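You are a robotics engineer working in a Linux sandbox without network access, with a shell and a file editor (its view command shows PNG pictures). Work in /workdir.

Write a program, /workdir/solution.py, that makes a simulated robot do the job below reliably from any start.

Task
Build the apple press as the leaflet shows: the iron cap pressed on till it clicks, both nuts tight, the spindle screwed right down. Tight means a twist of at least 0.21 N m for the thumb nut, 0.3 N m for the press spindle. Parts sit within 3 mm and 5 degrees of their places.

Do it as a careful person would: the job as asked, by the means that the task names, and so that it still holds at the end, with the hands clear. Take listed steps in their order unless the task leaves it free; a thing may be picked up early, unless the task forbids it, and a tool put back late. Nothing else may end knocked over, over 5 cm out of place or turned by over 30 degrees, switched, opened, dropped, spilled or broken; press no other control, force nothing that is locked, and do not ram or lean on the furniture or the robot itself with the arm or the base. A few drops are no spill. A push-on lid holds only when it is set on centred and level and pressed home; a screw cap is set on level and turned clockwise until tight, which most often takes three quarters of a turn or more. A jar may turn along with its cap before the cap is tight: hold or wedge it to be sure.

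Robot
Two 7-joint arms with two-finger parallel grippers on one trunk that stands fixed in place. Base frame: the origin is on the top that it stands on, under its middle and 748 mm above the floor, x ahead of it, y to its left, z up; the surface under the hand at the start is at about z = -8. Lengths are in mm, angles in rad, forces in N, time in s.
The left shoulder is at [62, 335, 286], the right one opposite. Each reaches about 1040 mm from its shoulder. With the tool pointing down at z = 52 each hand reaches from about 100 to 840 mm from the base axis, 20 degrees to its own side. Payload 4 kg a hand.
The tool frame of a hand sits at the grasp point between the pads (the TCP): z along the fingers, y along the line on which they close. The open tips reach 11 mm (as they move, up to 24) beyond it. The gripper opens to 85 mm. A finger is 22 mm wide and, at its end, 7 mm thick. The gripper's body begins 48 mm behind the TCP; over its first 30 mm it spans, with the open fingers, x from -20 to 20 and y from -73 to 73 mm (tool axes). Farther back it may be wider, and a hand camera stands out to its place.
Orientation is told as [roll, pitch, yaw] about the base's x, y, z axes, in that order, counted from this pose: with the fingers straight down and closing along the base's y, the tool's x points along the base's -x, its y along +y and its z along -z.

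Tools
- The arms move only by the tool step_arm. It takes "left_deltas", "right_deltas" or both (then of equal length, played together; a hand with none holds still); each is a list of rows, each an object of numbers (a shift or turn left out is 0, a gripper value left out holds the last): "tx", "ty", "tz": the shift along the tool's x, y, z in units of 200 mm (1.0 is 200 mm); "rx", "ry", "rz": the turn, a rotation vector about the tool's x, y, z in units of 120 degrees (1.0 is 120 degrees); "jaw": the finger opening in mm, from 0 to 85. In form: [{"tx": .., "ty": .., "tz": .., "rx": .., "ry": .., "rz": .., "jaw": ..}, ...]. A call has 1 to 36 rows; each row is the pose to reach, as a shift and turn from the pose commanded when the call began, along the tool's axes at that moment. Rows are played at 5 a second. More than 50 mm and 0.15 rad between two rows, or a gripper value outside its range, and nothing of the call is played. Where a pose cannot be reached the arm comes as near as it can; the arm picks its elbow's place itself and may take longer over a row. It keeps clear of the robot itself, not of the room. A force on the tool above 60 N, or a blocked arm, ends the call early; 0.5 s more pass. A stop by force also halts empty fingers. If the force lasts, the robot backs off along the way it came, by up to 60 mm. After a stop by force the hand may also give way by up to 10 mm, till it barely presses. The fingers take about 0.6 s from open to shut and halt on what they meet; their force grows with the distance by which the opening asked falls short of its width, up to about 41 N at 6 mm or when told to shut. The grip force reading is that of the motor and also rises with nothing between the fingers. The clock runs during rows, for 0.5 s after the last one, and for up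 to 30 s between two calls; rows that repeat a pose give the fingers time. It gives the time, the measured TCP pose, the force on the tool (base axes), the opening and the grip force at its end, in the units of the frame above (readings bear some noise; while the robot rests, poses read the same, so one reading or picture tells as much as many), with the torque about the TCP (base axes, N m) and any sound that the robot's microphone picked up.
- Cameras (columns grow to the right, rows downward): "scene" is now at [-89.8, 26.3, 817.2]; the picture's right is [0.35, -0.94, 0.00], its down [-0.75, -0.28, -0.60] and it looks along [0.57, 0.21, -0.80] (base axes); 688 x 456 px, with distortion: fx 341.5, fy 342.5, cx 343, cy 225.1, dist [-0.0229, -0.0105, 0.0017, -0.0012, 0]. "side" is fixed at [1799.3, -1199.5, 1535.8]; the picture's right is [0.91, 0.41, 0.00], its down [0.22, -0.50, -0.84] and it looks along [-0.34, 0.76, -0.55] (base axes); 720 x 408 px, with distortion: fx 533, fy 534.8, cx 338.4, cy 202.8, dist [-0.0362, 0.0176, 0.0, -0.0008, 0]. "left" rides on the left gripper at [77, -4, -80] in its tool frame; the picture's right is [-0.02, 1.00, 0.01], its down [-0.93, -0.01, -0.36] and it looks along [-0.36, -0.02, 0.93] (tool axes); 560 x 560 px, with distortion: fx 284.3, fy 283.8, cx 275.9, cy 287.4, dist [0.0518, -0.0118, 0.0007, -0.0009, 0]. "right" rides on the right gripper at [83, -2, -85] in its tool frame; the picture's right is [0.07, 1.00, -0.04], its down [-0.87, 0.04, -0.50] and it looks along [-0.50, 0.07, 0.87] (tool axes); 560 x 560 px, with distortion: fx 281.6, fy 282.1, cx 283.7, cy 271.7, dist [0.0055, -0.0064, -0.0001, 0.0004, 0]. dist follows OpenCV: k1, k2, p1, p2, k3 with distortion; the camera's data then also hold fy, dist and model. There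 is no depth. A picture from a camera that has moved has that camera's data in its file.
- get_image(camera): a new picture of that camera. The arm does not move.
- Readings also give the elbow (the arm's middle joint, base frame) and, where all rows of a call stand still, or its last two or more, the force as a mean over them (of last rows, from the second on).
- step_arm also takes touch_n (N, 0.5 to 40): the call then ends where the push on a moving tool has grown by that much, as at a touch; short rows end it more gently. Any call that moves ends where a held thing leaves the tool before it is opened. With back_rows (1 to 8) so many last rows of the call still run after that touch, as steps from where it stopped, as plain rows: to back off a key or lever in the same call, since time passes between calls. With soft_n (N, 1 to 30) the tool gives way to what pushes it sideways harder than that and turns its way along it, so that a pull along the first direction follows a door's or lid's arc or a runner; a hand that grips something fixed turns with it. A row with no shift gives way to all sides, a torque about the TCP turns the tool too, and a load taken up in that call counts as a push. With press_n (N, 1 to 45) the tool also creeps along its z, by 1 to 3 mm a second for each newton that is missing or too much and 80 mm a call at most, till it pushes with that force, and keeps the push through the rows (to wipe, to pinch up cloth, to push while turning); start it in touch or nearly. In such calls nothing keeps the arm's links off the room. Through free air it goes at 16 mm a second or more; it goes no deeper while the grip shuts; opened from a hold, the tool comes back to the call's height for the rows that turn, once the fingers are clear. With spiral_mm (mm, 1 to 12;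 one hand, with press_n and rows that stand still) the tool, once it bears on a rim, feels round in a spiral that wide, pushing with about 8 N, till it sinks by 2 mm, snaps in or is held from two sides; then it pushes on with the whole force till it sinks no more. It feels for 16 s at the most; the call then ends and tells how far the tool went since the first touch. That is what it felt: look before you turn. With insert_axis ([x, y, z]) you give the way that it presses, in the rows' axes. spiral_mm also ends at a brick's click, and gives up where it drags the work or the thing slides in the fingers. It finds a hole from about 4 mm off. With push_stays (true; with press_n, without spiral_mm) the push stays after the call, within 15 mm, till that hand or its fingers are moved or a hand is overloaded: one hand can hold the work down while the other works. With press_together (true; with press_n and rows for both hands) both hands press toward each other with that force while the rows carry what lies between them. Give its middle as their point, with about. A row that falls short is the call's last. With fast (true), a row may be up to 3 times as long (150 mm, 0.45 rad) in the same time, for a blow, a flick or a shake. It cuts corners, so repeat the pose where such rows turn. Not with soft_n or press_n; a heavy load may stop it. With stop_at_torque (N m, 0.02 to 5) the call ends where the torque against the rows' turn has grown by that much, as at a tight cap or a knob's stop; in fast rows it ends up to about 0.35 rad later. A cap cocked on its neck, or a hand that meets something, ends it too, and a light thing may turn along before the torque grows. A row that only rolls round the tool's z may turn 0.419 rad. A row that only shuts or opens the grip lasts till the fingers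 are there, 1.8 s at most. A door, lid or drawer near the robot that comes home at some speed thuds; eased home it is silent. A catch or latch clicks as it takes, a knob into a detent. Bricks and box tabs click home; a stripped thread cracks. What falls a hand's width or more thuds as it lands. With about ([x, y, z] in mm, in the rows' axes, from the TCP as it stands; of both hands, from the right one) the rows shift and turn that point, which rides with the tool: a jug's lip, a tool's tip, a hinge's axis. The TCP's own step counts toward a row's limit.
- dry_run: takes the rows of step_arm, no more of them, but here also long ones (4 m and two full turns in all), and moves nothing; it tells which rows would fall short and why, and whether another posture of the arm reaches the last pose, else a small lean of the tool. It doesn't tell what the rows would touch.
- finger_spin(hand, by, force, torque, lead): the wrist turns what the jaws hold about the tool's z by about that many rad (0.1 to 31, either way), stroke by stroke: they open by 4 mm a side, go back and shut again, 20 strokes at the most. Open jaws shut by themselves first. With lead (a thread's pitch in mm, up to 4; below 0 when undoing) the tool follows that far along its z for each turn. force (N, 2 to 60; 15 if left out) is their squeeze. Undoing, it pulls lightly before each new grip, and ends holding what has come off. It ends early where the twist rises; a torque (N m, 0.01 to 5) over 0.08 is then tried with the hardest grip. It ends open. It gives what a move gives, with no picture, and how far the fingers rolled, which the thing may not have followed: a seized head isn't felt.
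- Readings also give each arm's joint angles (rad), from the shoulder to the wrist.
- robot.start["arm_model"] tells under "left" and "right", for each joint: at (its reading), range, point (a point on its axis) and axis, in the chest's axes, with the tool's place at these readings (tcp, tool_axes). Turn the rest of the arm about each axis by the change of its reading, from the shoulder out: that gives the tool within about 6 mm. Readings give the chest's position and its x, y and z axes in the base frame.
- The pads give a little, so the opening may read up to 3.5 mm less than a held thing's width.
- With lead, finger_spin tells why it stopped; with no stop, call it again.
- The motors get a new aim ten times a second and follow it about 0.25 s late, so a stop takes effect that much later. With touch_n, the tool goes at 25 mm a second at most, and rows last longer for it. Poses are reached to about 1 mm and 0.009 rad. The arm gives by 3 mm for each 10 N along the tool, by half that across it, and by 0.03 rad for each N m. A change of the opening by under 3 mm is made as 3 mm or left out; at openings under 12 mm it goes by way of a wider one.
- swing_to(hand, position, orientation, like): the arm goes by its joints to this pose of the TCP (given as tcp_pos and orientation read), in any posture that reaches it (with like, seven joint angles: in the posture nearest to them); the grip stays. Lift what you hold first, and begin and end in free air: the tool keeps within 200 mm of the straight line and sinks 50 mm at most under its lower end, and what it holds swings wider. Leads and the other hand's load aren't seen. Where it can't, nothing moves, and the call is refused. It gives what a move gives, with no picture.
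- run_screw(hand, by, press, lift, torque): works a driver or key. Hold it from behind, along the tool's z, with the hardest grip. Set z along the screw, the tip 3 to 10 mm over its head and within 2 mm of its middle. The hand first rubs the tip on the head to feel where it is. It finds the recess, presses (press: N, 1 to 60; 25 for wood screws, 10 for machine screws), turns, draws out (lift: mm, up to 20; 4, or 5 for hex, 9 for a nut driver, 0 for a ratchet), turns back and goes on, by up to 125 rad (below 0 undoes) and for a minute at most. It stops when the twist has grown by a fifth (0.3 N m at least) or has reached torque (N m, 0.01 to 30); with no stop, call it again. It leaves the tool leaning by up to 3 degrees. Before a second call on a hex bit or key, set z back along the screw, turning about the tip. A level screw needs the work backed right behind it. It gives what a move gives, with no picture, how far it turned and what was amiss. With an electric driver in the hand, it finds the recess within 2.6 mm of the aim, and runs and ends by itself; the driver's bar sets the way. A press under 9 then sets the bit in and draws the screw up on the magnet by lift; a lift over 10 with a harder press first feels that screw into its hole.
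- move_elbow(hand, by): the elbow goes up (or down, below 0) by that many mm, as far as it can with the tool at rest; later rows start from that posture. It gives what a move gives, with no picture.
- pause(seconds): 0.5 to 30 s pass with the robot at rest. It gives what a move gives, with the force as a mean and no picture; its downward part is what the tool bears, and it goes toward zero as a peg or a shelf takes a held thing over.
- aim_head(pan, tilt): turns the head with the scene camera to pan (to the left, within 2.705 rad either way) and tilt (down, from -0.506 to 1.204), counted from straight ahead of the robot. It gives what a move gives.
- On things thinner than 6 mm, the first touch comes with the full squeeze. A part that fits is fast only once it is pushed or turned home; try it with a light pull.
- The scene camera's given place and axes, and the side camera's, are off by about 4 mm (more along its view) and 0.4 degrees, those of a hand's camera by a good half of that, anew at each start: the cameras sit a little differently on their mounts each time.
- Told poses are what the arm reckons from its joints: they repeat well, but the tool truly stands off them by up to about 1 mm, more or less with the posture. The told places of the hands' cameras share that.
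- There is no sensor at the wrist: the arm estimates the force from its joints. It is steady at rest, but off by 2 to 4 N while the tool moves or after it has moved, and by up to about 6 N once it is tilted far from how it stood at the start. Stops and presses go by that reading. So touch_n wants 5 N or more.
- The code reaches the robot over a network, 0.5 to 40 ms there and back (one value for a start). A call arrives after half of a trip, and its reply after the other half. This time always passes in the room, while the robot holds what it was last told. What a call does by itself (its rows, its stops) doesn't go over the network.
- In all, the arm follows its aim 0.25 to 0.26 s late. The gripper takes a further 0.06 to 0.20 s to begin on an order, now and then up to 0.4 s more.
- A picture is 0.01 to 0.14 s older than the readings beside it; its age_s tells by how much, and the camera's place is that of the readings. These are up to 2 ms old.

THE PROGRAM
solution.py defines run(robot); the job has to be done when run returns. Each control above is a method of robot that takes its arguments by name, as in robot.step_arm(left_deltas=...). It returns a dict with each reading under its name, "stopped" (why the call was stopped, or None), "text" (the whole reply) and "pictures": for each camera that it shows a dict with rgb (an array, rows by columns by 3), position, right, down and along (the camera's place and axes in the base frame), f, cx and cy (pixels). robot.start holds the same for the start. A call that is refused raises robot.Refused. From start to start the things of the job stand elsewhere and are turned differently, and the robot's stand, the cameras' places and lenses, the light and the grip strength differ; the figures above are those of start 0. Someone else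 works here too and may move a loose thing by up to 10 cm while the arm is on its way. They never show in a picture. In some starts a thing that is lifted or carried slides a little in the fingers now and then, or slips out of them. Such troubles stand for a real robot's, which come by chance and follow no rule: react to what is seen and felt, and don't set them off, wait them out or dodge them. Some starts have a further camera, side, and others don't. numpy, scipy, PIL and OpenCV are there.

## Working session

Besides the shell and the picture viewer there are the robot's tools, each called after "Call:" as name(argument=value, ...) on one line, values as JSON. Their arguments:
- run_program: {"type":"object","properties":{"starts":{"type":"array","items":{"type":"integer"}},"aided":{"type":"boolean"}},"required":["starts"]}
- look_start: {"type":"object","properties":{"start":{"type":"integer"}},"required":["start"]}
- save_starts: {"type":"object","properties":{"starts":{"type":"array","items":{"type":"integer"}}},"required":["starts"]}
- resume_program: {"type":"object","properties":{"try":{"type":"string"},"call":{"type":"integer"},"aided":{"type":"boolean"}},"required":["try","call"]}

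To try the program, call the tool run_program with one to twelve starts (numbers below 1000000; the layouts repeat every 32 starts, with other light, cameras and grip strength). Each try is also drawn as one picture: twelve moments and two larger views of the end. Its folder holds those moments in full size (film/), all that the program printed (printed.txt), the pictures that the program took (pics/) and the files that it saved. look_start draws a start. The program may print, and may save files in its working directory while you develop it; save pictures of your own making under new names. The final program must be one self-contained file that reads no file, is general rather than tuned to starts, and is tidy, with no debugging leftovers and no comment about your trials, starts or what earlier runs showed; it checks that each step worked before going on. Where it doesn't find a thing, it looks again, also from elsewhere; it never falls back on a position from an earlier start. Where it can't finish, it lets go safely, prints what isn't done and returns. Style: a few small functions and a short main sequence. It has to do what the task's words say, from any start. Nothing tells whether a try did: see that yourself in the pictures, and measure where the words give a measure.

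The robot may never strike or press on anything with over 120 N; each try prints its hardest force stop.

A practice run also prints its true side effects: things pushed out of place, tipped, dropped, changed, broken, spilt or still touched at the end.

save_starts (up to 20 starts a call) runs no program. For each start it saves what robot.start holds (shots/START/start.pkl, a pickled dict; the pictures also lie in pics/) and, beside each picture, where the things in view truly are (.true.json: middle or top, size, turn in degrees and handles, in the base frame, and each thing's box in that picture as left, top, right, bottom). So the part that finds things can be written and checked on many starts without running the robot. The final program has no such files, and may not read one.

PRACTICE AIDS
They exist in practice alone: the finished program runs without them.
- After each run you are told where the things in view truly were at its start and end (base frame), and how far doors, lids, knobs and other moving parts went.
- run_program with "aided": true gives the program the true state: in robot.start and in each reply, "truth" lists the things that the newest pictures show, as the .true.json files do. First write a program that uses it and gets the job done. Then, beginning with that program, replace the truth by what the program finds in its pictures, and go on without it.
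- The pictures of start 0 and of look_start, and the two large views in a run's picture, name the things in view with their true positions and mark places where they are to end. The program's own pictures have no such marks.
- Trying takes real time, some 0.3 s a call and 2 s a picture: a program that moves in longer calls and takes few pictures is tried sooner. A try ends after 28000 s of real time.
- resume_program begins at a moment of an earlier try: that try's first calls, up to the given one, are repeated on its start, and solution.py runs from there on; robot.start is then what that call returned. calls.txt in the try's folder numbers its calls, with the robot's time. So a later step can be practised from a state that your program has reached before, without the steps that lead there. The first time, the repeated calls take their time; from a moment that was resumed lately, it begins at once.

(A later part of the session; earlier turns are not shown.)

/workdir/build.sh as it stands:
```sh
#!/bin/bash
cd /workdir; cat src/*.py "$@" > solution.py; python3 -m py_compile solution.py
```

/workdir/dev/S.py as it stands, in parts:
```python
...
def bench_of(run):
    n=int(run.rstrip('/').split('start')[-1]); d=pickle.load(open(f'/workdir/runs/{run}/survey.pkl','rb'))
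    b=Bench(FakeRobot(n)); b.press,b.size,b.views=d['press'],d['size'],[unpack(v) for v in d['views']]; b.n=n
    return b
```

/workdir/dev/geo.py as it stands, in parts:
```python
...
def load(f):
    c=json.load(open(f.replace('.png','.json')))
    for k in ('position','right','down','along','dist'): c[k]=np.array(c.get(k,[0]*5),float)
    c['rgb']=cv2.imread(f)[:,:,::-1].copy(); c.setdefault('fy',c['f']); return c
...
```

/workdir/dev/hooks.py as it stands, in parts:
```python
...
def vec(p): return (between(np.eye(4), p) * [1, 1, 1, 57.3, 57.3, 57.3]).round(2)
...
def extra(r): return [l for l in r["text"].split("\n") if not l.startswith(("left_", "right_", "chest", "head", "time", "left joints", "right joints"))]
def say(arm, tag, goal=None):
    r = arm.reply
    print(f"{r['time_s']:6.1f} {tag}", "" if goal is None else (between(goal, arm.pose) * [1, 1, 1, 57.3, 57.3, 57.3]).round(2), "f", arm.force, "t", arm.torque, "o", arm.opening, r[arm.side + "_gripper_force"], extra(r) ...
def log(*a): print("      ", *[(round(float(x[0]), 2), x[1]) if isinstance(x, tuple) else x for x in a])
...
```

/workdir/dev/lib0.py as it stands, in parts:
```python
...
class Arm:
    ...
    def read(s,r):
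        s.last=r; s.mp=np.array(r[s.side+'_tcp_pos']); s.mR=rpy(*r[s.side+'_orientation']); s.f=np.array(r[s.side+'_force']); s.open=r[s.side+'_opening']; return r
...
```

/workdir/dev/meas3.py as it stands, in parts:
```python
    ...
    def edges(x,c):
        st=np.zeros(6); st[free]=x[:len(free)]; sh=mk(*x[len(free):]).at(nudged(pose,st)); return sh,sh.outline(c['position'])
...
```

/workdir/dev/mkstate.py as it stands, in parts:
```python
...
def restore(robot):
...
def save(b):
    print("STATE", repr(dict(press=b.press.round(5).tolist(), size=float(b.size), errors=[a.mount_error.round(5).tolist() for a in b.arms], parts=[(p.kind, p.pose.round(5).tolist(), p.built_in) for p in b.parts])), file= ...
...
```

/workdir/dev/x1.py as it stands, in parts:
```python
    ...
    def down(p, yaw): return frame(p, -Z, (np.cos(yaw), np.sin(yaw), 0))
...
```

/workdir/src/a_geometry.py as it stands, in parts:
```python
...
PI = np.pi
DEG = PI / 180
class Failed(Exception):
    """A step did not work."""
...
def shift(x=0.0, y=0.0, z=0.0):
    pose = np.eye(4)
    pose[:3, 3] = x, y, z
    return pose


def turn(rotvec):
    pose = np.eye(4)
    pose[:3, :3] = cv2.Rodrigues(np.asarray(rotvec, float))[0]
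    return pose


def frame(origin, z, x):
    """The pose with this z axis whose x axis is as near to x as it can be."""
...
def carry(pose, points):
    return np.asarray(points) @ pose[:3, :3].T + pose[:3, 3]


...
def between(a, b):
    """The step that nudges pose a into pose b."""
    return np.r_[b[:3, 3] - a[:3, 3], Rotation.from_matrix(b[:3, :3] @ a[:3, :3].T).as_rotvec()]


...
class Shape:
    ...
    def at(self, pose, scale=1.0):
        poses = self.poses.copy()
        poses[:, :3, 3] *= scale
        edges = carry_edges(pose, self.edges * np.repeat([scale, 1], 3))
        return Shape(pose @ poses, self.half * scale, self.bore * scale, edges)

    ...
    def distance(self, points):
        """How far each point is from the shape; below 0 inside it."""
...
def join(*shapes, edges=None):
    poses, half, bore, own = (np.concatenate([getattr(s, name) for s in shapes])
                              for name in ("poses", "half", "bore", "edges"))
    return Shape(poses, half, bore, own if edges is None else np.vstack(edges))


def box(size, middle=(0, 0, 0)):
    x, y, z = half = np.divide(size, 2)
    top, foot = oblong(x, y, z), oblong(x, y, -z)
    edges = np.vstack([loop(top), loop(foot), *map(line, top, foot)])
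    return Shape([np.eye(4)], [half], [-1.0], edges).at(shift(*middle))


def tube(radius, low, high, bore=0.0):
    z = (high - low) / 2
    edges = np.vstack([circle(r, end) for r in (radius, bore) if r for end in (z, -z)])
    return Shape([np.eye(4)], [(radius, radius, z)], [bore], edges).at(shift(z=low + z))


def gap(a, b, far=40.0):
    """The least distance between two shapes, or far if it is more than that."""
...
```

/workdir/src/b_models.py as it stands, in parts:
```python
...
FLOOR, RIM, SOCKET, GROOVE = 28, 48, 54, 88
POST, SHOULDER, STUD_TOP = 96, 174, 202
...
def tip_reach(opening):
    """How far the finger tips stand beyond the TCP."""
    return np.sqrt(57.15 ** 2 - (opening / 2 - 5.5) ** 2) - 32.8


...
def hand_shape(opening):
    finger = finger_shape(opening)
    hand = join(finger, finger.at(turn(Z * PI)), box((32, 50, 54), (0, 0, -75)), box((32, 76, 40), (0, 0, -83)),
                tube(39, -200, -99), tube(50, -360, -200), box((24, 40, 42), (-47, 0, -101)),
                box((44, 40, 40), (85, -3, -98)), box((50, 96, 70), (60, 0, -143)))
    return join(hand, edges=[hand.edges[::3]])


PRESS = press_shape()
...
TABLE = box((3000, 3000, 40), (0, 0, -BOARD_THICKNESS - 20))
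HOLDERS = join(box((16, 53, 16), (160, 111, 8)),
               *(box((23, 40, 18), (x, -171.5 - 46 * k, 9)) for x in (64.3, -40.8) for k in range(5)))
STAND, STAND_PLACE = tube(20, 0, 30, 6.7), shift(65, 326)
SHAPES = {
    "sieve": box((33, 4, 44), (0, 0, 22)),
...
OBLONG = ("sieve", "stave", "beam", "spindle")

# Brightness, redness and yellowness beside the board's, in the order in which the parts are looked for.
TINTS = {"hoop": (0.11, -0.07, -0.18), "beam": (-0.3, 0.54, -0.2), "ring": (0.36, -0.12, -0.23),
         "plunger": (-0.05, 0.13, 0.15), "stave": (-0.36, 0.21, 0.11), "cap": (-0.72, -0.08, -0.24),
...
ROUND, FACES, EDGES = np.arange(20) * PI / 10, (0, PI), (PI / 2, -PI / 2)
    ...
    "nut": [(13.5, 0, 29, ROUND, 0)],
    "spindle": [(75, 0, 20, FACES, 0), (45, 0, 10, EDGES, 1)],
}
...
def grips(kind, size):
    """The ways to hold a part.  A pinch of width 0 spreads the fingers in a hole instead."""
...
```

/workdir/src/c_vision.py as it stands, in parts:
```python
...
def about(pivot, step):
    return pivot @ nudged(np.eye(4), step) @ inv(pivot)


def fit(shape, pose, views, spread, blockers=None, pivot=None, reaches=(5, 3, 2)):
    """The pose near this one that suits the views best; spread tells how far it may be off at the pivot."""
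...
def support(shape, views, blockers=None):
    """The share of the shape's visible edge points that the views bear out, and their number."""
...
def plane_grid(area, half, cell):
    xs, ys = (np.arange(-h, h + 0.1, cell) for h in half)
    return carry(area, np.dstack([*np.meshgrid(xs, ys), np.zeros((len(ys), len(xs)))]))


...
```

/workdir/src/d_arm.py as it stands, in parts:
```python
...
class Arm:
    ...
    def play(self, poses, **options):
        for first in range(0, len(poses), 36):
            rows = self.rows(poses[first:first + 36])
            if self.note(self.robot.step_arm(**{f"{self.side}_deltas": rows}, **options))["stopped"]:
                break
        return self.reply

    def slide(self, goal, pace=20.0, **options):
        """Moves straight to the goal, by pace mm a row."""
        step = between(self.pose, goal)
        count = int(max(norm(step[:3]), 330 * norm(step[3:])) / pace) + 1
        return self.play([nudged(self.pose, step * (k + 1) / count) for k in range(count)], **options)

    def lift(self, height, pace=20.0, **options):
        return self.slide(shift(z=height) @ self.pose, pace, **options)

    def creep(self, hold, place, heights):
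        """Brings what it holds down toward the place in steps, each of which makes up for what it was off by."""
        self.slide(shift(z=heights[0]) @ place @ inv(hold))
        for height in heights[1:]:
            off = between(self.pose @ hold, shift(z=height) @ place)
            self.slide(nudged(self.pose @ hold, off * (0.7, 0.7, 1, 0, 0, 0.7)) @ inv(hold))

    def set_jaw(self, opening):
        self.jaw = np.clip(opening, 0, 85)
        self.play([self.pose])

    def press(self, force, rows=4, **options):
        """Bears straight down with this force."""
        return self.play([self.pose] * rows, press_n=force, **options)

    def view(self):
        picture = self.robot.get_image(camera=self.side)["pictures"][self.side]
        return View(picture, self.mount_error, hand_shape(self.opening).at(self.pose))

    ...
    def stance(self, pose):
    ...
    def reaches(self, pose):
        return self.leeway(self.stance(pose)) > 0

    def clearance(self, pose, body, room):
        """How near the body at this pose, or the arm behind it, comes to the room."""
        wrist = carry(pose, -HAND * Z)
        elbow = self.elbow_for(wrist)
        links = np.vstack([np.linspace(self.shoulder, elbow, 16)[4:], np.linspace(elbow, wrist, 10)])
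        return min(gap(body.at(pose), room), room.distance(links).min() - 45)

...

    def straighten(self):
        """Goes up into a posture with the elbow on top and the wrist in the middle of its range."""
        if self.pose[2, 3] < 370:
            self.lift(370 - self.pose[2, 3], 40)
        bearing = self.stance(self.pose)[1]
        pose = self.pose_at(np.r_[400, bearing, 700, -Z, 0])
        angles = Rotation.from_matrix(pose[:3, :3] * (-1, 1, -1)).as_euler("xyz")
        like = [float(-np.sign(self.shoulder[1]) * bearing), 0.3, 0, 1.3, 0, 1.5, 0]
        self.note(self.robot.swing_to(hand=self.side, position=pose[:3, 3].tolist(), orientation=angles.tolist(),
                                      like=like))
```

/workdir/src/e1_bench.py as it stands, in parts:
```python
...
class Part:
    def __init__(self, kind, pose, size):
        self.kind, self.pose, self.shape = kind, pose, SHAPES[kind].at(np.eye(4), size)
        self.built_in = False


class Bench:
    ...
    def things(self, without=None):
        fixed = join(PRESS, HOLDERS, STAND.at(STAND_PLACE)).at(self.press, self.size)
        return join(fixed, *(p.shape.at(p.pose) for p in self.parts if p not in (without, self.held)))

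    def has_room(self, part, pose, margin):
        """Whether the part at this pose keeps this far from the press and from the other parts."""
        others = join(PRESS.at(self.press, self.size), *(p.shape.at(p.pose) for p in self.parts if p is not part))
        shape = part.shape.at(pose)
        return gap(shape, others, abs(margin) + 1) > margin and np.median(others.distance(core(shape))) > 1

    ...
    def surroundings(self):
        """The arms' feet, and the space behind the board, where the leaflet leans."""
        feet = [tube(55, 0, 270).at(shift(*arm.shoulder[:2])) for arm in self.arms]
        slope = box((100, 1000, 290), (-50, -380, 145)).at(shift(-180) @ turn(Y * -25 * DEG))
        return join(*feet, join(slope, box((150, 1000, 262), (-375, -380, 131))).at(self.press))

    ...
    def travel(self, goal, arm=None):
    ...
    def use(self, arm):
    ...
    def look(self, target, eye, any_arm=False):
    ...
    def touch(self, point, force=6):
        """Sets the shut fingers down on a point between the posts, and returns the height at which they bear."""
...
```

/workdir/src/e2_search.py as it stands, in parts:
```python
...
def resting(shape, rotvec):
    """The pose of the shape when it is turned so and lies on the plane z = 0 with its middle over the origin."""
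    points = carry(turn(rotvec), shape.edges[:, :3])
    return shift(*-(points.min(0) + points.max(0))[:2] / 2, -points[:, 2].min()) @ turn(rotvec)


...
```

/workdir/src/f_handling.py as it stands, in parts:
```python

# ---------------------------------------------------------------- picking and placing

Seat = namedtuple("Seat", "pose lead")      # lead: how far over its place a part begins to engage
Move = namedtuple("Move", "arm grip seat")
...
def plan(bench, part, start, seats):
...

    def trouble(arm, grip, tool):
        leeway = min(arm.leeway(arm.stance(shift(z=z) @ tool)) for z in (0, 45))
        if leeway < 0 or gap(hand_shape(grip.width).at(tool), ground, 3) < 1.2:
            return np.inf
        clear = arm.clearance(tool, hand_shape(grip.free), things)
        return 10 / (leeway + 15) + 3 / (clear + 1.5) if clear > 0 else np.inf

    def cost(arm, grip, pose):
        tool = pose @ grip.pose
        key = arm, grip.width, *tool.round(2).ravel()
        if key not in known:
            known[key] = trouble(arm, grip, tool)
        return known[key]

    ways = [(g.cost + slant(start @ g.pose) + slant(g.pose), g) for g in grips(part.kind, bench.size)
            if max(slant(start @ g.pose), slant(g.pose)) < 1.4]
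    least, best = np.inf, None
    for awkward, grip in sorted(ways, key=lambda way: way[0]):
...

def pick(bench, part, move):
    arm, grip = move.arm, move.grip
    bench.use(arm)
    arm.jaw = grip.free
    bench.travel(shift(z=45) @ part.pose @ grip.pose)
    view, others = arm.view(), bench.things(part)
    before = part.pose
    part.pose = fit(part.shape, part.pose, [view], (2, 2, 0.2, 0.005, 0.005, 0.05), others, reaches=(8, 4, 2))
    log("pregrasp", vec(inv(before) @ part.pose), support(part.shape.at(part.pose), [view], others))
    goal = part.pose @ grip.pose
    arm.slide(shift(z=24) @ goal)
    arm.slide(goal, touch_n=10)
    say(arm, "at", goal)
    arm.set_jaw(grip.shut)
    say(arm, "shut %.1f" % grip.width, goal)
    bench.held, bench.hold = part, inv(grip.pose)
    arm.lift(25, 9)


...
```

View /workdir/start0/pics/000_scene.png

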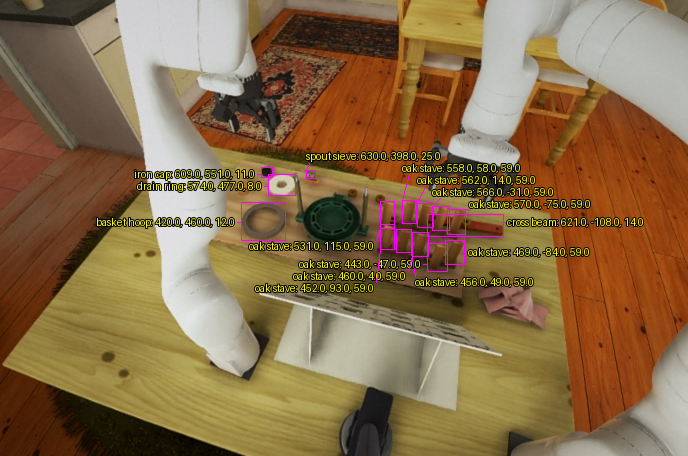

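```bash
cd /workdir && nproc && ls runs runs/015_start0 runs/015_start0/pics && cat runs/015_start0/printed.txt | cut -c1-220 | head -50; tail -5 runs/015_start0/calls.txt; cat dev/mont.py dev/truth.py
```

```text
2
runs:
003_start0
004_start0
005_start0
006_start0
007_start0
008_start0
009_start0
010_start0
010_start13
010_start2
011_start1
011_start14
011_start16
011_start21
011_start23
011_start28
011_start29
011_start5
011_start6
011_start7
012_start0
013_start0
014_start0
015_start0

runs/015_start0:
calls.txt
film
film.png
pics
printed.txt
solution.py
state.txt

runs/015_start0/pics:
316_left.json
316_left.png
322_left.json
322_left.png
329_left.json
329_left.png
332_left.json
332_left.png
338_left.json
338_left.png
344_left.json
344_left.png
386_left.json
386_left.png
416_left.json
416_left.png
== beam left 0 0.0
       pregrasp [ 0.05  0.26 -0.25  0.02 -0.03  0.31] (0.77, 172)
 479.1 at [ 0.14  0.51 -0.44  0.01  0.14  0.18] f [ 0.4 -0.8  0.6] t [ 0.16  0.16 -0.05] o 45.6 0.0 []
 480.8 shut 28.7 [ 0.14  0.51 -0.04  0.01  0.14  0.18] f [ 0.4 -0.7  0.6] t [ 0.17  0.2  -0.04] o 29.1 41.0 []
       hold [ 0.44  0.12 -0.21  0.02  0.05 -0.22] (0.76, 123)
       press [ 0.35 -0.19 -0.01  0.    0.    0.01] (0.67, 103)
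       over [ 0.18  0.5  29.73 -0.15 -0.24  0.24]
       down [ 0.09  0.03  0.03 -0.1  -0.13  0.36] [ 0.4 -0.5  3.3] None
       seated [ 0.35  0.6   0.    0.04 -0.07  0.3 ] (0.74, 156)
== nut left 0 0.0
       pregrasp [ 0.1  -0.12  0.   -0.    0.01  0.  ] (0.62, 89)
 501.0 at [-0.38  0.08  0.07  0.13 -0.39 -0.13] f [1.9 0.8 1. ] t [-0.01  0.28 -0.05] o 45.6 0.2 []
 502.6 shut 28.2 [-0.38  0.08  0.27  0.13 -0.39 -0.13] f [1.7 0.6 1.1] t [ 0.01  0.27 -0.04] o 28.4 40.4 []
       hold [ 0.3  -0.1  -0.09  0.02  0.07 -0.  ] (0.67, 61)
       press [ 0.06  0.03 -0.03  0.    0.    0.01] (0.64, 226)
       over [ 0.09 -0.56 16.06 -0.23  0.03 -0.25]
       down [ 0.09 -0.06  8.66 -0.12 -0.   -0.25] [ 1.6 -0.3  1.6] stopped in row 6 (left hand): the force on the tool changed by as much as was asked; the commanded pose now lies on the row's line, as far along as the t
 514.5 press [ 0.01  0.11  8.63  0.05 -0.11 -0.18] f [ 1.  -0.4  3.8] t [0.07 0.28 0.01] o 28.4 40.9 []
 522.3 stroke 2.86 -1.0 [ -0.19   0.11   7.63  -0.23  -0.11 104.68] f [ 1.4 -0.1  3.4] t [-0.02  0.28  0.02] o 28.4 41.6 []
 546.7 stroke 2.86 -1.0 [ -0.39  -0.19   6.43  -0.04  -0.07 104.11] f [ 1.1 -0.5  3.6] t [0.24 0.17 0.08] o 28.1 41.2 []
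 570.3 stroke 2.85 -0.9 [  0.21   0.01   5.03  -0.22  -0.35 104.8 ] f [0.6 0.6 3.9] t [-0.03  0.29 -0.02] o 28.1 41.0 []
 590.9 stroke 2.85 -1.3 [  0.01   0.11   3.43  -0.06  -0.22 104.51] f [ 1.2 -1.3  3.5] t [-0.02  0.08  0.1 ] o 28.1 40.9 []
 612.0 stroke 2.85 -0.9 [  0.01   0.21   2.73  -0.11  -0.19 105.08] f [1.8 0.1 2.8] t [-0.07  0.28  0.11] o 28.1 40.6 []
 636.2 stroke 2.86 -1.0 [  0.01   0.31   1.43  -0.23  -0.11 104.68] f [-0.1  0.3  4.5] t [ 0.05 -0.06  0.03] o 28.1 41.2 []
 658.5 stroke 2.85 -1.1 [  0.11   0.11   0.53   0.03   0.04 104.68] f [ 1.5 -0.3  1.9] t [0.12 0.33 0.  ] o 28.1 40.8 []
 684.4 stroke 2.49 -1.0 [ -0.39   0.01  -0.87  -0.16  -0.03 125.71] f [ 2.6 -0.8  1.2] t [ 0.09  0.23 -0.1 ] o 28.1 40.7 ['stopped in row 33 (left hand): the torque grew by the amount asked; the commanded pose is now the
2.523 0.13 28.1 -0.1 | 2.558 0.07 28.1 1.5 | 2.599 0.0 28.1 1.7 | 2.637 0.17 28.1 0.1 | 2.674 0.41 28.1 0.1 | 2.715 0.39 28.4 0.7 | 2.749 0.36 28.4 1.2 | 2.791 0.42 28.4 0.8 | 2.829 0.58 28.4 1.0 | 2.872 0.54 28.8 1.3 | 
367 702.9 s step_arm
368 703.6 s step_arm
369 704.6 s step_arm
370 705.5 s step_arm
371 705.5 s get_image
import sys,cv2,numpy as np
def mont(ims,out,cols=3,scale=1,flip=False,labels=None):
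    L=[]
    for i,im in enumerate(ims):
        lab=labels[i] if labels else None
        if isinstance(im,str):
            lab=lab or '/'.join(im.split('/')[-3::2]); im=cv2.imread(im)
        if flip: im=im[::-1,::-1]
        im=cv2.resize(im,None,fx=scale,fy=scale,interpolation=cv2.INTER_CUBIC if scale>1 else cv2.INTER_AREA)
        if lab:
            cv2.putText(im,lab,(4,14),0,.45,(0,0,0),3); cv2.putText(im,lab,(4,14),0,.45,(255,255,255),1)
        L.append(im)
    h=max(i.shape[0] for i in L); w=max(i.shape[1] for i in L)
    cols=min(cols,len(L))
    W=np.zeros((h*((len(L)+cols-1)//cols),w*cols,3),np.uint8)
    for k,i in enumerate(L): W[k//cols*h:k//cols*h+i.shape[0],k%cols*w:k%cols*w+i.shape[1]]=i
    cv2.imwrite(out,W)
if __name__=='__main__':
    mont(sys.argv[5:],sys.argv[1],int(sys.argv[2]),float(sys.argv[3]),sys.argv[4]=='1')
import json,glob,pickle
def truth(s):
    out={}
    for f in glob.glob(f'/workdir/shots/{s}/pics/*.true.json'):
        for t in json.load(open(f))['things']:
            out[(t['name'],tuple(t.get('centre',t.get('top'))))]={k:v for k,v in t.items() if k!='box'}
    return list(out.values())
def start(s): return pickle.load(open(f'/workdir/shots/{s}/start.pkl','rb'))
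if __name__=='__main__':
    import sys
    for s in map(int,sys.argv[1:]):
        d=start(s)
        print('==',s,d['left_tcp_pos'],d['right_tcp_pos'],d['head pan, tilt'],list(d['pictures']))
        for t in truth(s):
            print('  ',*t.values())
```

```bash
cd /workdir && grep -o "stopped in row 33.*" runs/015_start0/printed.txt | cut -c1-400; cp -r src src_old1
python3 - <<'E'
import re
p='/workdir/src/b_models.py'; s=open(p).read()
s=s.replace('''HOLDERS = join(box((16, 53, 16), (160, 111, 8)),
               *(box((23, 40, 18), (x, -171.5 - 46 * k, 9)) for x in (64.3, -40.8) for k in range(5)))
STAND, STAND_PLACE = tube(20, 0, 30, 6.7), shift(65, 326)
''','''HOLDERS = {
    "sieve": [box((16, 53, 16), (160, 111, 8))],
    "stave": [box((23, 40, 18), (x, -171.5 - 46 * k, 9)) for k in range(5) for x in (64.3, -40.8)],
    "spindle": [tube(20, 0, 30, 6.7).at(shift(65, 326))],
}
FIXTURES = [PRESS, *itertools.chain(*HOLDERS.values())]
''')
s=s.replace('''    "spindle": [(75, 0, 20, FACES, 0), (45, 0, 10, EDGES, 1)],''','''    "spindle": [(75, 0, 20, FACES, 0), (45, 0, 10, EDGES, 1), (25, 0, 10, EDGES, 3), (8, 0, 10, EDGES, 5)],''')
open(p,'w').write(s)
p='/workdir/src/e1_bench.py'; s=open(p).read()
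s=s.replace("join(PRESS, HOLDERS, STAND.at(STAND_PLACE)).at(self.press, self.size)","join(*FIXTURES).at(self.press, self.size)")
open(p,'w').write(s)
p='/workdir/src/d_arm.py'; s=open(p).read()
s=s.replace("\n\n\n\n    def straighten","\n\n    def straighten").rstrip("\n")+"\n\n\n"
open(p,'w').write(s)
E
git -C /workdir status >/dev/null 2>&1 || echo nogit
mv src/f_handling.py src/f2_handling.py
cat > src/f1_planning.py <<'E'
# ---------------------------------------------------------------- planning

# A part begins to engage at the height lead over its seat, and may stop as far as slack over it when it is let down.
Seat = namedtuple("Seat", "pose lead slack twist", defaults=(2.5, 0))
Move = namedtuple("Move", "part arm grip seat")


def slant(pose):
    return np.arccos(np.clip(-pose[2, 2], -1, 1))


def plan(bench, part, start, seats):
    """The best way to take the part from start to one of the seats in one grip, if there is any."""
    things, ground, known = join(bench.surroundings(), bench.things(part)), bench.ground(), {}
    seats = [seat._replace(pose=seat.pose @ turn(Z * heading))
             for seat in seats for heading in (FACES if part.kind in OBLONG else ROUND)]

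    def trouble(arm, grip, tool, screwed):
        if slant(tool) > (0.1 if screwed else 1.4) or screwed and arm.stance(tool)[6] > 0.3:
            return np.inf
        leeway = min(arm.leeway(arm.stance(shift(z=z) @ tool)) for z in (0, 45))
        if leeway < 0 or gap(hand_shape(grip.width).at(tool), ground, 3) < 1.2:
            return np.inf
        clear = arm.clearance(tool, hand_shape(grip.free), things)
        return 10 / (leeway + 15) + 3 / (clear + 1.5) if clear > 0 else np.inf

    def cost(arm, grip, pose, twist=0):
        tool = pose @ grip.pose
        key = arm, grip.width, twist, *tool.round(2).ravel()
        if key not in known:
            known[key] = trouble(arm, grip, tool, twist > 0)
        return known[key]

    ups = np.array([seat.pose[2, :3] for seat in seats]).reshape(-1, 3)
    ways = [(g.cost + slant(start @ g.pose) + np.arccos((-ups @ g.pose[:3, 2]).clip(-1, 1)).min(initial=np.inf), g)
            for g in grips(part.kind, bench.size)]
    least, best = np.inf, None
    for awkward, grip in sorted(ways, key=lambda way: way[0]):
        for arm in bench.arms:
            total = awkward + 0.25 * (arm is not bench.arm) + 0.5 * (not arm.calibrated)
            if total < least and total + cost(arm, grip, start) < least:
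                costs = [cost(arm, grip, seat.pose, seat.twist) for seat in seats]
                total += cost(arm, grip, start) + min(costs)
                if total < least and gap(hand_shape(grip.width + 3).at(grip.pose), part.shape, 3) > 0.5:
                    least, best = total, Move(part, arm, grip, seats[np.argmin(costs)])
    return best


def free_spots(bench, part, count):
    """Clear spots on the board with room for the part, as near as can be to where both arms reach."""
    grid = plane_grid(bench.spot(34), (130, 350), 15).reshape(-1, 3)
    things = bench.things(part)
    room = np.min([things.distance(grid + Z * z) for z in (5, 30)], 0)
    need = min(norm(np.ptp(part.shape.edges[:, :3], axis=0)) / 2 + 12, 0.8 * room.max())
    spots = []
    for point in sorted(grid[room > need], key=lambda point: norm(point - 520 * X)):
        if all(norm(point - other) > 90 for other in spots):
            spots.append(point)
    return [shift(*point) for point in spots[:count]]


def stations(bench, part, rotvec):
    """The seats in which the part, turned so, can be put down to take it anew."""
    if part.kind in HOLDERS and not any(rotvec):
        seats = [Seat(bench.spot(*holder.poses[0, :2, 3]) @ turn(Z * PI / 2), 2 * holder.half[0, 2], 6)
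                 for holder in HOLDERS[part.kind]]
    else:
        headings = np.arange(8) * PI / 4 if part.kind in OBLONG or any(rotvec) else [0]
        seats = [Seat(spot @ turn(Z * heading) @ resting(part.shape, rotvec), 0, 6)
                 for spot in free_spots(bench, part, 3) for heading in headings]
    return [seat for seat in seats if bench.has_room(part, seat.pose, 8)]


def next_move(bench, parts, seat):
    """The move that brings one of the parts to the seat or nearer to it, and whether it is the last."""
    goals, rests = [seat], RESTS[parts[0].kind][:2]
    for stops in range(len(rests) + 1):
        if stops:
            onward = (s for s in stations(bench, parts[0], rests[stops - 1]) if plan(bench, parts[0], s.pose, goals))
            goals = list(itertools.islice(onward, 6))
        for part in parts:
            move = plan(bench, part, part.pose, goals)
            if move:
                return move, stops == 0
    raise Failed(f"the {parts[0].kind} cannot be gripped where it lies")


E
python3 - <<'E'
p='/workdir/src/f2_handling.py'; s=open(p).read()
i=s.index('def pick(')
s='# ---------------------------------------------------------------- picking and placing\n\n'+s[i:]
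open(p,'w').write(s)
p='/workdir/src/b_models.py'; s=open(p).read()
s=s.replace('''
# Brightness, redness''','''
# How a part can rest, as turns from the way it stands in the press.
RESTS = {"sieve": [0 * X, X * PI / 2], "ring": [0 * X], "stave": [0 * X, X * PI / 2, Y * PI / 2], "hoop": [0 * X],
         "plunger": [0 * X, X * 1.87], "cap": [0 * X, X * PI / 2], "beam": [0 * X, X * PI / 2],
         "nut": [0 * X, X * PI / 2, X * PI], "spindle": [0 * X, X * 1.49]}

# Brightness, redness''')
open(p,'w').write(s)
E
cat > src/g_main.py <<'E'
# ---------------------------------------------------------------- the job

def leaflet(bench):
    """The parts and their seats, in the leaflet's order."""
    across = turn(Z * PI / 2)
    sockets = [bench.press @ turn(Z * k * PI / 5) @ shift(SOCKET * bench.size, 0, FLOOR * bench.size) @ across
               for k in (5, 4, 6, 3, 7, 2, 8, 1, 9, 0)]
    return [("sieve", Seat(bench.spot(GROOVE, 0, FLOOR) @ across, 20)),
            ("ring", Seat(bench.spot(z=FLOOR), 20)),
            *(("stave", Seat(socket, 20)) for socket in sockets),
            ("hoop", Seat(bench.spot(z=129), 14, 7)),
            ("plunger", Seat(bench.spot(z=37), 110)),
            ("cap", Seat(bench.spot(z=144), 10, 6)),
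            ("beam", Seat(bench.spot(z=SHOULDER) @ across, 28)),
            *(("nut", Seat(bench.spot(0, y, 188), 14, 11.5, 0.21)) for y in (POST, -POST)),
            ("spindle", Seat(bench.spot(z=158.6), 37, 36, 0.3))]


E
cat > dev/t15.py <<'E'
# offline dry run of the planner
from S import *
from multiprocessing import Pool
cv2.setNumThreads(1)
def one(r):
    b=bench_of(r); b.parts=[Part(k,p,b.size) for k,p in pickle.load(open(f'../runs/{r}/parts.pkl','rb'))]; b.arms[0].calibrated=True
    out=[r[4:]]; t0=time.process_time()
    for kind,seat in leaflet(b):
        for n in range(4):
            P=sorted((p for p in b.parts if p.kind==kind and not p.built_in),key=lambda p:norm(p.pose[:3,3]-seat.pose[:3,3]))
            if not P: out.append(kind+':MISSING'); break
            t=time.process_time()
            try: m,last=next_move(b,P,seat)
            except Failed as e: out.append(kind+':FAIL'); P[0].pose=seat.pose; P[0].built_in=True; break
            s0,s1=round(slant(m.part.pose@m.grip.pose)/DEG),round(slant(m.seat.pose@m.grip.pose)/DEG); t=time.process_time()-t
            out.append(kind[:2]+m.arm.side[0].upper()+(f'{s0}/{s1}' if max(s0,s1)>4 else '')+(f'c{m.grip.cost:.0f}' if m.grip.cost else '')+('' if last else '>')+(f'({t:.0f}s)' if t>5 else ''))
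            b.arm=m.arm; m.arm.calibrated=True; m.part.pose=m.seat.pose
            if last: m.part.built_in=True; break
    return ' '.join(out)+f' {time.process_time()-t0:.0f}s'
runs=sys.argv[1:] or [r.split('/')[2] for r in sorted(glob.glob('../runs/01[01]_*/parts.pkl'))]
for r in Pool(2).imap(one,runs): print(r,flush=True)
E
cd dev && time python3 t15.py
```

```text
stopped in row 33 (left hand): the torque grew by the amount asked; the commanded pose is now the measured one']
nogit
start0 siL riL stL stL stL stL stL stL stL stL stL stL hoL plL caL beL nuL nuL spindle:FAIL 14s
start13 siL riLc1 stL stL stL stL stL stL stL stL stL stL hoL plL10/0 caL26/30c1 beLc1 nuL nuL spindle:FAIL 3s
start2 siL riRc6>(5s) riRc1 stR stR stR stR stR stR stR stR stR15/15 stR hoR plR caRc1 beL30/30c1 nuL nuL spindle:FAIL 30s
start14 siL riLc1 stL stL stL stL stL stL stL stL stL stL hoL plL11/0 caLc1 beL nut:MISSING nut:MISSING spindle:FAIL 14s
start16 siL riL14/0c1 stL stL stL stL stL stL stL15/15 stL stL15/15 stL hoL plL2/15 caLc1 beR nuL nuL spL 2s
start21 siL riL stL stL stL stL stL stL stL stL stL stL hoL plL caL beL nuL nuL spL 2s
start23 siL riLc1 stR15/15 stR stR stR stR stR stR stR30/30 stR30/30 stave:MISSING hoR plR9/0 caRc1 beR45/45c2 nuL nuR spindle:FAIL 24s
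start28 siL riL stL stL stL stL stL stL stL stL stL stL hoL plL1/15 caL beL15/15c1 nuL nuL spindle:FAIL 15s
start29 siL riL stL15/15 stR stR stR stR stR stR stR stR15/15 stR hoR plR4/15 caL5/0c1 beR30/30c1 nuL nuR spR 2s
start5 siL riLc1 stL15/15 stR stR stR stR stR stR stR stR stR hoR plR1/15 caLc1 beL45/45c4> beL nuL nuL spindle:FAIL 25s
start6 siL riLc1 stL stL stL stL stL stL15/15 stL15/15 stL stR stR hoR10/0 plL caL beR nuL nuL spindle:FAIL 20s
start7 siL riL stL stL stL stL stL stL stL stL stL stL hoL9/15 plL8/0 caL6/0c1 beL nuL nuL spL 2s
real	1m18.816s
user	2m33.280s
sys	0m1.626s
```

```bash
cd /workdir/dev && cat > t16.py <<'E'
from S import *
for r in sys.argv[1:]:
    b=bench_of(r); b.parts=[Part(k,p,b.size) for k,p in pickle.load(open(f'../runs/{r}/parts.pkl','rb')) if k=='spindle']; b.arms[0].calibrated=True
    p=b.parts[0]
    for kind,seat in leaflet(b)[:-1]:
        b.parts.append(Part(kind,seat.pose,b.size)); b.parts[-1].built_in=True
    seat=leaflet(b)[-1][1]
    st=stations(b,p,0*X); print(r,len(st),vec(st[0].pose),p.pose[:3,3],p.pose[:3,2],p.pose[:3,0])
    m=plan(b,p,st[0].pose,[seat]); print('stand->seat',m and m.arm.side)
    things, ground = join(b.surroundings(), b.things(p)), b.ground()
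    for g in grips('spindle',b.size):
        if g.cost not in (1+4/3,): continue
        t0=p.pose@g.pose
        if slant(t0)>1.4 or slant(g.pose)>1.6: continue
        for h in FACES:
            t1=st[0].pose@turn(Z*h)@g.pose; a=b.arms[0]
            print(round(slant(t0)/DEG),round(slant(t1)/DEG),'self',round(gap(hand_shape(g.width + 3).at(g.pose), p.shape, 3),1),[(round(a.leeway(a.stance(t))),round(gap(hand_shape(g.width).at(t), ground, 3),1),round(a.clearance(t,hand_shape(g.free),things),1)) for t in (t0,t1)],a.stance(t1))
E
python3 t16.py 010_start0 | sed 's/np.float64//g'
```

```text
010_start0 1 [509.52 582.74   3.83   0.     0.    95.24] [450.48 682.53  -2.12] [ 0.98 -0.13  0.11] [ 0.15  0.98 -0.15]
stand->seat left
11 90 self 1.9 [(119, (2.1), 40.0), (-40, (-19.2), (3.5))] [254.51   1.07  47.47   0.56  -0.83  -0.     0.47]
11 90 self 1.9 [(119, (2.1), 40.0), (-153, (-19.2), (-27.9))] [825.96   0.35  47.47  -0.97   0.26  -0.     0.72]
12 75 self 1.5 [(103, (2.1), (36.0)), (-65, (-18.7), (2.5))] [260.94   1.03 132.35   0.57  -0.78  -0.26   0.37]
12 75 self 1.5 [(103, (2.1), (36.0)), (-125, (-18.7), (-26.0))] [815.16   0.35 132.35  -0.93   0.25  -0.26   0.54]
25 60 self -0.7 [(48, (-0.2), (23.5)), (-84, (-0.9), (2.3))] [281.51   0.94 211.44   0.57  -0.65  -0.5    0.18]
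25 60 self -0.7 [(48, (-0.2), (23.5)), (-94, (2.3), (-25.0))] [783.56   0.36 211.44  -0.83   0.23  -0.5    0.45]
39 45 self -2.6 [(-8, (-1.8), (-6.8)), (-80, 3, (2.9))] [318.47   0.81 279.36   0.53  -0.47  -0.71  -0.1 ]
39 45 self -2.6 [(-8, (-1.8), (-6.8)), (-45, 3, (-14.3))] [733.5    0.38 279.36  -0.68   0.2   -0.71   0.37]
54 30 self -3.3 [(-53, (-2.7), (-17.9)), (-2, 3, (4.3))] [372.12   0.69 331.48   0.41  -0.28  -0.87  -0.84]
54 30 self -3.3 [(-53, (-2.7), (-17.9)), (58, 3, (4.3))] [668.72   0.41 331.48  -0.47   0.16  -0.87   0.29]
69 15 self -3.9 [(-92, (-11.4), (-21.6)), (22, 3, (6.5))] [439.6    0.59 364.24   0.23  -0.12  -0.97  -2.36]
69 15 self -3.9 [(-92, (-11.4), (-21.6)), (129, 3, (6.5))] [594.18   0.45 364.24  -0.24   0.09  -0.97   0.32]
69 15 self -3.9 [(-92, (-19.1), (-21.6)), (22, 3, (6.4))] [439.6    0.59 364.24   0.23  -0.12  -0.97   0.78]
69 15 self -3.9 [(-92, (-19.1), (-21.6)), (15, 3, (6.4))] [594.18   0.45 364.24  -0.24   0.09  -0.97  -2.82]
54 30 self -3.3 [(-53, (-18.8), (-17.9)), (-2, 3, (4.3))] [372.12   0.69 331.48   0.41  -0.28  -0.87   2.3 ]
54 30 self -3.3 [(-53, (-18.8), (-17.9)), (10, 3, (4.3))] [668.72   0.41 331.48  -0.47   0.16  -0.87  -2.85]
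39 45 self -2.6 [(-8, (-1.1), (-6.8)), (-80, 3, (2.9))] [318.47   0.81 279.36   0.53  -0.47  -0.71   3.05]
39 45 self -2.6 [(-8, (-1.1), (-6.8)), (-45, 3, (-14.3))] [733.5    0.38 279.36  -0.68   0.2   -0.71  -2.77]
25 60 self -0.7 [(48, (0.0), (23.5)), (-84, 3, (2.3))] [281.51   0.94 211.44   0.57  -0.65  -0.5   -2.96]
25 60 self -0.7 [(48, (0.0), (23.5)), (-94, 3, (-25.0))] [783.56   0.36 211.44  -0.83   0.23  -0.5   -2.7 ]
12 75 self 1.5 [(103, (1.8), (36.0)), (-65, 3, (2.5))] [260.94   1.03 132.35   0.57  -0.78  -0.26  -2.77]
12 75 self 1.5 [(103, (1.8), (36.0)), (-125, 3, (-26.0))] [815.16   0.35 132.35  -0.93   0.25  -0.26  -2.6 ]
11 90 self 1.9 [(119, (2.0), 40.0), (-40, (-4.8), (3.5))] [254.51   1.07  47.47   0.56  -0.83  -0.    -2.67]
11 90 self 1.9 [(119, (2.0), 40.0), (-153, (-6.5), (-27.9))] [825.96   0.35  47.47  -0.97   0.26  -0.    -2.42]
```

```bash
cd /workdir && python3 - <<'E'
p='/workdir/src/b_models.py'; s=open(p).read()
s=s.replace("(45, 0, 10, EDGES, 1), (25,","(42, 0, 10, EDGES, 1), (25,")
open(p,'w').write(s)
p='/workdir/src/f1_planning.py'; s=open(p).read()
i=s.index('    if part.kind in HOLDERS and'); j=s.index('    return [seat for seat in seats if')
s=s[:i]+'''    if part.kind in HOLDERS and not any(rotvec):
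        seats = [Seat(bench.spot(*holder.poses[0, :2, 3], 4) @ turn(Z * heading), 2 * holder.half[0, 2], 6)
                 for holder in HOLDERS[part.kind] for heading in (ROUND[:10] if holder.bore[0] > 0 else [PI / 2])]
    else:
        headings = ROUND[::2] if any(rotvec) else ROUND[:10:2] if part.kind in OBLONG else [0]
        seats = [Seat(spot @ turn(Z * heading) @ resting(part.shape, rotvec), 0, 6)
                 for spot in free_spots(bench, part, 3) for heading in headings]
'''+s[j:]
s=s.replace("islice(onward, 6)","islice(onward, 10)")
open(p,'w').write(s)
E
cd dev; time python3 t15.py 010_start0 010_start13 010_start2 011_start14 011_start23 011_start28 011_start5 011_start6 | sed 's/ si.* nu[LR]//'
```

```text
start0 spL12/75c2> spL 2s
start13 spindle:FAIL 10s
start2 spR13/75c3> spR 8s
start14 siL riLc1 stL stL stL stL stL stL stL stL stL stL hoL plL11/0 caLc1 beL nut:MISSING nut:MISSING spL13/10c3> spL25/60c4> spL 6s
start23 spR10/75c3> spR 3s
start28 spL10/75c3> spL 2s
start5 spL28/60c2> spL 4s
start6 spL20/20c8>(17s) spL25/60c4> spL 20s
real	0m37.444s
user	0m56.468s
sys	0m0.625s
```

```bash
cd /workdir && python3 - <<'E'
p='/workdir/src/f1_planning.py'; s=open(p).read()
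i=s.index('def plan(');
s=s[:i]+'''def swung(pose, place, angle):
    """The pose turned clockwise about the place's axis."""
    return place @ turn(Z * -angle) @ inv(place) @ pose


def can_screw(arm, tool, place):
    return (slant(tool) < 0.3 and arm.stance(tool)[6] < 0.3 and arm.reaches(frame(tool[:3, 3], -Z, tool[:3, 0]))
            and all(arm.reaches(swung(tool, place, angle)) for angle in np.linspace(0, 2.4, 5)))


'''+s[i:]
i=s.index('    def trouble('); j=s.index('    ups = np.array')
s=s[:i]+'''    def trouble(arm, grip, tool):
        leeway = min(arm.leeway(arm.stance(shift(z=z) @ tool)) for z in (0, 45))
        if leeway < 0 or gap(hand_shape(grip.width).at(tool), ground, 3) < 1.2:
            return np.inf
        clear = arm.clearance(tool, hand_shape(grip.free), things)
        return 10 / (leeway + 15) + 3 / (clear + 1.5) if clear > 0 else np.inf

    def cost(arm, grip, pose, twist=0):
        tool = pose @ grip.pose
        if slant(tool) > 1.4 or twist and not can_screw(arm, tool, pose):
            return np.inf
        key = arm, grip.width, *tool.round(2).ravel()
        if key not in known:
            known[key] = trouble(arm, grip, tool)
        return known[key]

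'''+s[j:]
open(p,'w').write(s)
p='/workdir/src/e1_bench.py'; s=open(p).read()
s=s.replace('''        self.built_in = False

''','''        self.centre = self.shape.edges[:, :3].mean(0)
        self.built_in = False

    def middle(self, pose=None):
        return carry(self.pose if pose is None else pose, self.centre)

''',1)
open(p,'w').write(s)
E
cat > src/f2_handling.py <<'E'
# ---------------------------------------------------------------- picking and placing

def pick(bench, move):
    part, arm, grip, _ = move
    bench.use(arm)
    arm.jaw = grip.free
    bench.travel(shift(z=45) @ part.pose @ grip.pose)
    views, others = [arm.view()], bench.things(part)
    lean = 0.03 if part.kind == "spindle" else 0.005
    pose = fit(part.shape, part.pose, views, (2, 2, 0.2, lean, lean, 0.05), others, shift(*part.middle()), (8, 4, 2))
    log("pregrasp", vec(inv(part.pose) @ pose), support(part.shape.at(pose), views, others))
    if support(part.shape.at(pose), views, others)[0] < 0.35:
        raise Failed(f"the {part.kind} is no longer where it was")
    part.pose, goal = pose, pose @ grip.pose
    arm.slide(shift(z=24) @ goal, 8)
    arm.slide(goal, touch_n=10)
    say(arm, "at", goal)
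    if arm.pose[2, 3] > goal[2, 3] + 3:
        raise Failed(f"the fingers met something beside the {part.kind}")
    arm.set_jaw(grip.shut)
    say(arm, "shut %.1f" % grip.width, goal)
    if grip.width and abs(arm.opening - grip.width) > 3.4:
        raise Failed(f"the fingers missed the {part.kind}")
    bench.held, bench.hold = part, inv(grip.pose)
    arm.lift(32, 9)


def sight(bench, seat):
    """Measures how the held part sits in the fingers, and returns where the seat is for this posture."""
    arm, part, views, things = bench.arm, bench.held, [bench.arm.view()], bench.things()
    pads, found = arm.pose @ shift(z=14), []
    for slid in itertools.product((0, 3, -3), [0], (0, 3, 6, -3), [0], (0, 0.06, -0.06), [0]):
        pose = about(pads, np.array(slid)) @ arm.pose @ bench.hold
        pose = fit(part.shape, pose, views, (1, 0.3, 1, 0.003, 0.02, 0.005), things, pads, (4, 2))
        found.append((support(part.shape.at(pose), views, things)[0] - 0.03 * any(slid), pose))
    score, pose = max(found, key=lambda f: f[0])
    log("hold", vec(inv(arm.pose @ bench.hold) @ pose), round(score, 2), round(found[0][0], 2))
    if score < 0.35:
        raise Failed(f"the {part.kind} does not show in the fingers")
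    bench.hold = inv(arm.pose) @ pose
    blockers = join(part.shape.at(pose), *(p.shape.at(p.pose) for p in bench.parts if p is not part))
    host = min((shape.at(bench.press, bench.size) for shape in FIXTURES), key=lambda s: s.distance(seat.pose[:3, 3])[0])
    place = fit(host.at(inv(seat.pose)), seat.pose, views, (0.7, 0.7, 0.4, 0, 0, 0.002), blockers, reaches=(3, 2))
    log("host", vec(inv(seat.pose) @ place), support(host.at(place @ inv(seat.pose)), views, blockers))
    return place


def put(bench, seat):
    """Lowers the held part into the seat, and returns where it found the seat."""
    arm = bench.arm

    def height():
        return (arm.pose @ bench.hold)[2, 3] - place[2, 3]

    bench.travel(shift(z=seat.lead + 12) @ seat.pose @ inv(bench.hold))
    for _ in range(3):
        place = sight(bench, seat)
        arm.creep(bench.hold, place, seat.lead + np.array([8, 5, 2]))
        arm.lift(-height() - 3, 3, touch_n=8)
        log("down", vec(inv(place) @ arm.pose @ bench.hold), arm.force)
        if height() > seat.slack and seat.lead:
            arm.press(8, spiral_mm=4, insert_axis=(-arm.pose[2, :3]).tolist())
            say(arm, "spiral")
            log("down", vec(inv(place) @ arm.pose @ bench.hold))
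        if height() <= seat.slack:
            return place
        arm.lift(seat.lead + 12 - height(), 6)
    raise Failed(f"the {bench.held.kind} does not go into its place")


def release(bench, opening):
    arm, part = bench.arm, bench.held
    part.pose, bench.held = arm.pose @ bench.hold, None
    arm.set_jaw(opening)
    arm.lift(40, 12)


def confirm(bench, part, seat):
    """Sees that the part stands in its seat; in doubt it looks from two more places."""
    views, others, middle = [bench.arm.view()], bench.things(part), part.middle(seat.pose)
    for offset in (None, (110, 60, 170), (-60, -110, 170)):
        if offset:
            views.append(bench.look(middle, middle + offset))
        pose = fit(part.shape, seat.pose, views, (0.7, 0.7, 0.7, 0.02, 0.02, 0.03), others, shift(*middle))
        log("seated", vec(inv(seat.pose) @ pose), support(part.shape.at(pose), views, others))
        if (support(part.shape.at(pose), views, others)[0] > 0.45 and norm(part.middle(pose) - middle) < 2.5
                and norm(between(seat.pose, pose)[3:]) < 4 * DEG):
            part.pose = pose
            return
    raise Failed(f"the {part.kind} does not sit in its place")


def click_on(bench, cap):
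    """Presses the cap down with the finger tips till it is heard to snap home."""
    arm = bench.arm
    bench.touch(carry(cap.pose, 20 * Z))
    for force in (15, 25, 35, 45, 45):
        if "snap" in arm.press(force)["text"]:
            break
    say(arm, f"click {(arm.pose[2, 3] - tip_reach(0) - bench.press[2, 3]) / bench.size:.1f}")
    arm.lift(40)


# ---------------------------------------------------------------- screwing

def twist(arm, place, angle, **options):
    """Turns the hand clockwise about the place's axis, and tells whether it was stopped."""
    angles = np.linspace(0, angle, int(abs(angle) / 0.14) + 2)[1:]
    return arm.play([swung(arm.pose, place, a) for a in angles], **options)["stopped"]


def regrip(bench, grip, place):
    """Opens, turns back by a step that the part's shape allows, and shuts again."""
    arm, part = bench.arm, bench.held
    step, rise = (PI, 22) if part.kind in OBLONG else (PI / 6, 0)
    back = (arm.stance(arm.pose)[6] + 2.98) // step * step
    level = frame(np.r_[place[:2, 3], arm.pose[2, 3]], -Z, arm.pose[:3, 0])
    arm.set_jaw(grip.width + 11)
    arm.play([shift(z=rise) @ level @ turn(Z * -a) for a in (0, *np.linspace(0, back, int(back / 0.14) + 2))])
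    if rise:
        views = [arm.view()]
        pose = fit(part.shape, level @ bench.hold, views, (0.7, 0.7, 1.5, 0.02, 0.02, 0.05), bench.things(), level)
        log("stands", vec(inv(place) @ pose), vec(inv(level @ bench.hold) @ pose), support(part.shape.at(pose), views, bench.things()))
        arm.slide(level @ turn(Z * -back), 12)
    arm.set_jaw(0)


def screw_down(bench, move, place):
    """Turns the held part, stroke by stroke and at last by small steps, till it takes well over its twist."""
    arm, idle, gentle, firm = bench.arm, [], 0, 0
    while firm < 2 and len(idle) < 50:
        left = 2.85 - arm.stance(arm.pose)[6]
        if left < 0.06:
            regrip(bench, move.grip, place)
        elif gentle:
            twist(arm, place, 0.04)
            gentle -= 1
            firm = firm + 1 if arm.torque[2] - np.median(idle) > move.seat.twist + 0.12 else 0
            log("step", round(arm.stance(arm.pose)[6], 3), arm.torque[2], np.median(idle), arm.opening, *extra(arm.reply))
        else:
            idle.append(arm.torque[2])
            gentle = 14 if twist(arm, place, min(left, 3.2), press_n=4, stop_at_torque=0.25) else 0
            say(arm, f"stroke {arm.stance(arm.pose)[6]:.2f}", place @ inv(bench.hold))


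E
python3 dev/mkstate.py 015_start0 > dev/state.py
cat > dev/x6.py <<'E'
def run(robot):
    b = restore(robot); a = b.arm; a.lift(30)
    for kind, seat in leaflet(b)[-2:]:
        last = False
        while not last:
            move, last = next_move(b, [p for p in b.parts if p.kind == kind and not p.built_in], seat); part = move.part
            print("==", kind, move.arm.side, round(slant(move.grip.pose) / DEG), move.grip.cost)
            pick(b, move); place = put(b, move.seat)
            if last: a.view(); save(b); screw_down(b, move, place)
            release(b, move.grip.free); part.built_in = last
            m = part.middle(); views = [a.view()] + [b.look(m, m + o) for o in ((110, 60, 170), (-60, -110, 170))]
            pose = fit(part.shape, part.pose, views, (3, 3, 3, .1, .1, .2), b.things(part), shift(*m), (7, 4, 2))
            log("after", vec(inv(part.pose) @ pose), vec(inv(place) @ pose), support(part.shape.at(pose), views, b.things(part))); part.pose = pose
    a.lift(60)
E
./build.sh dev/hooks.py dev/state.py dev/x6.py
```

```text
(no output)
```

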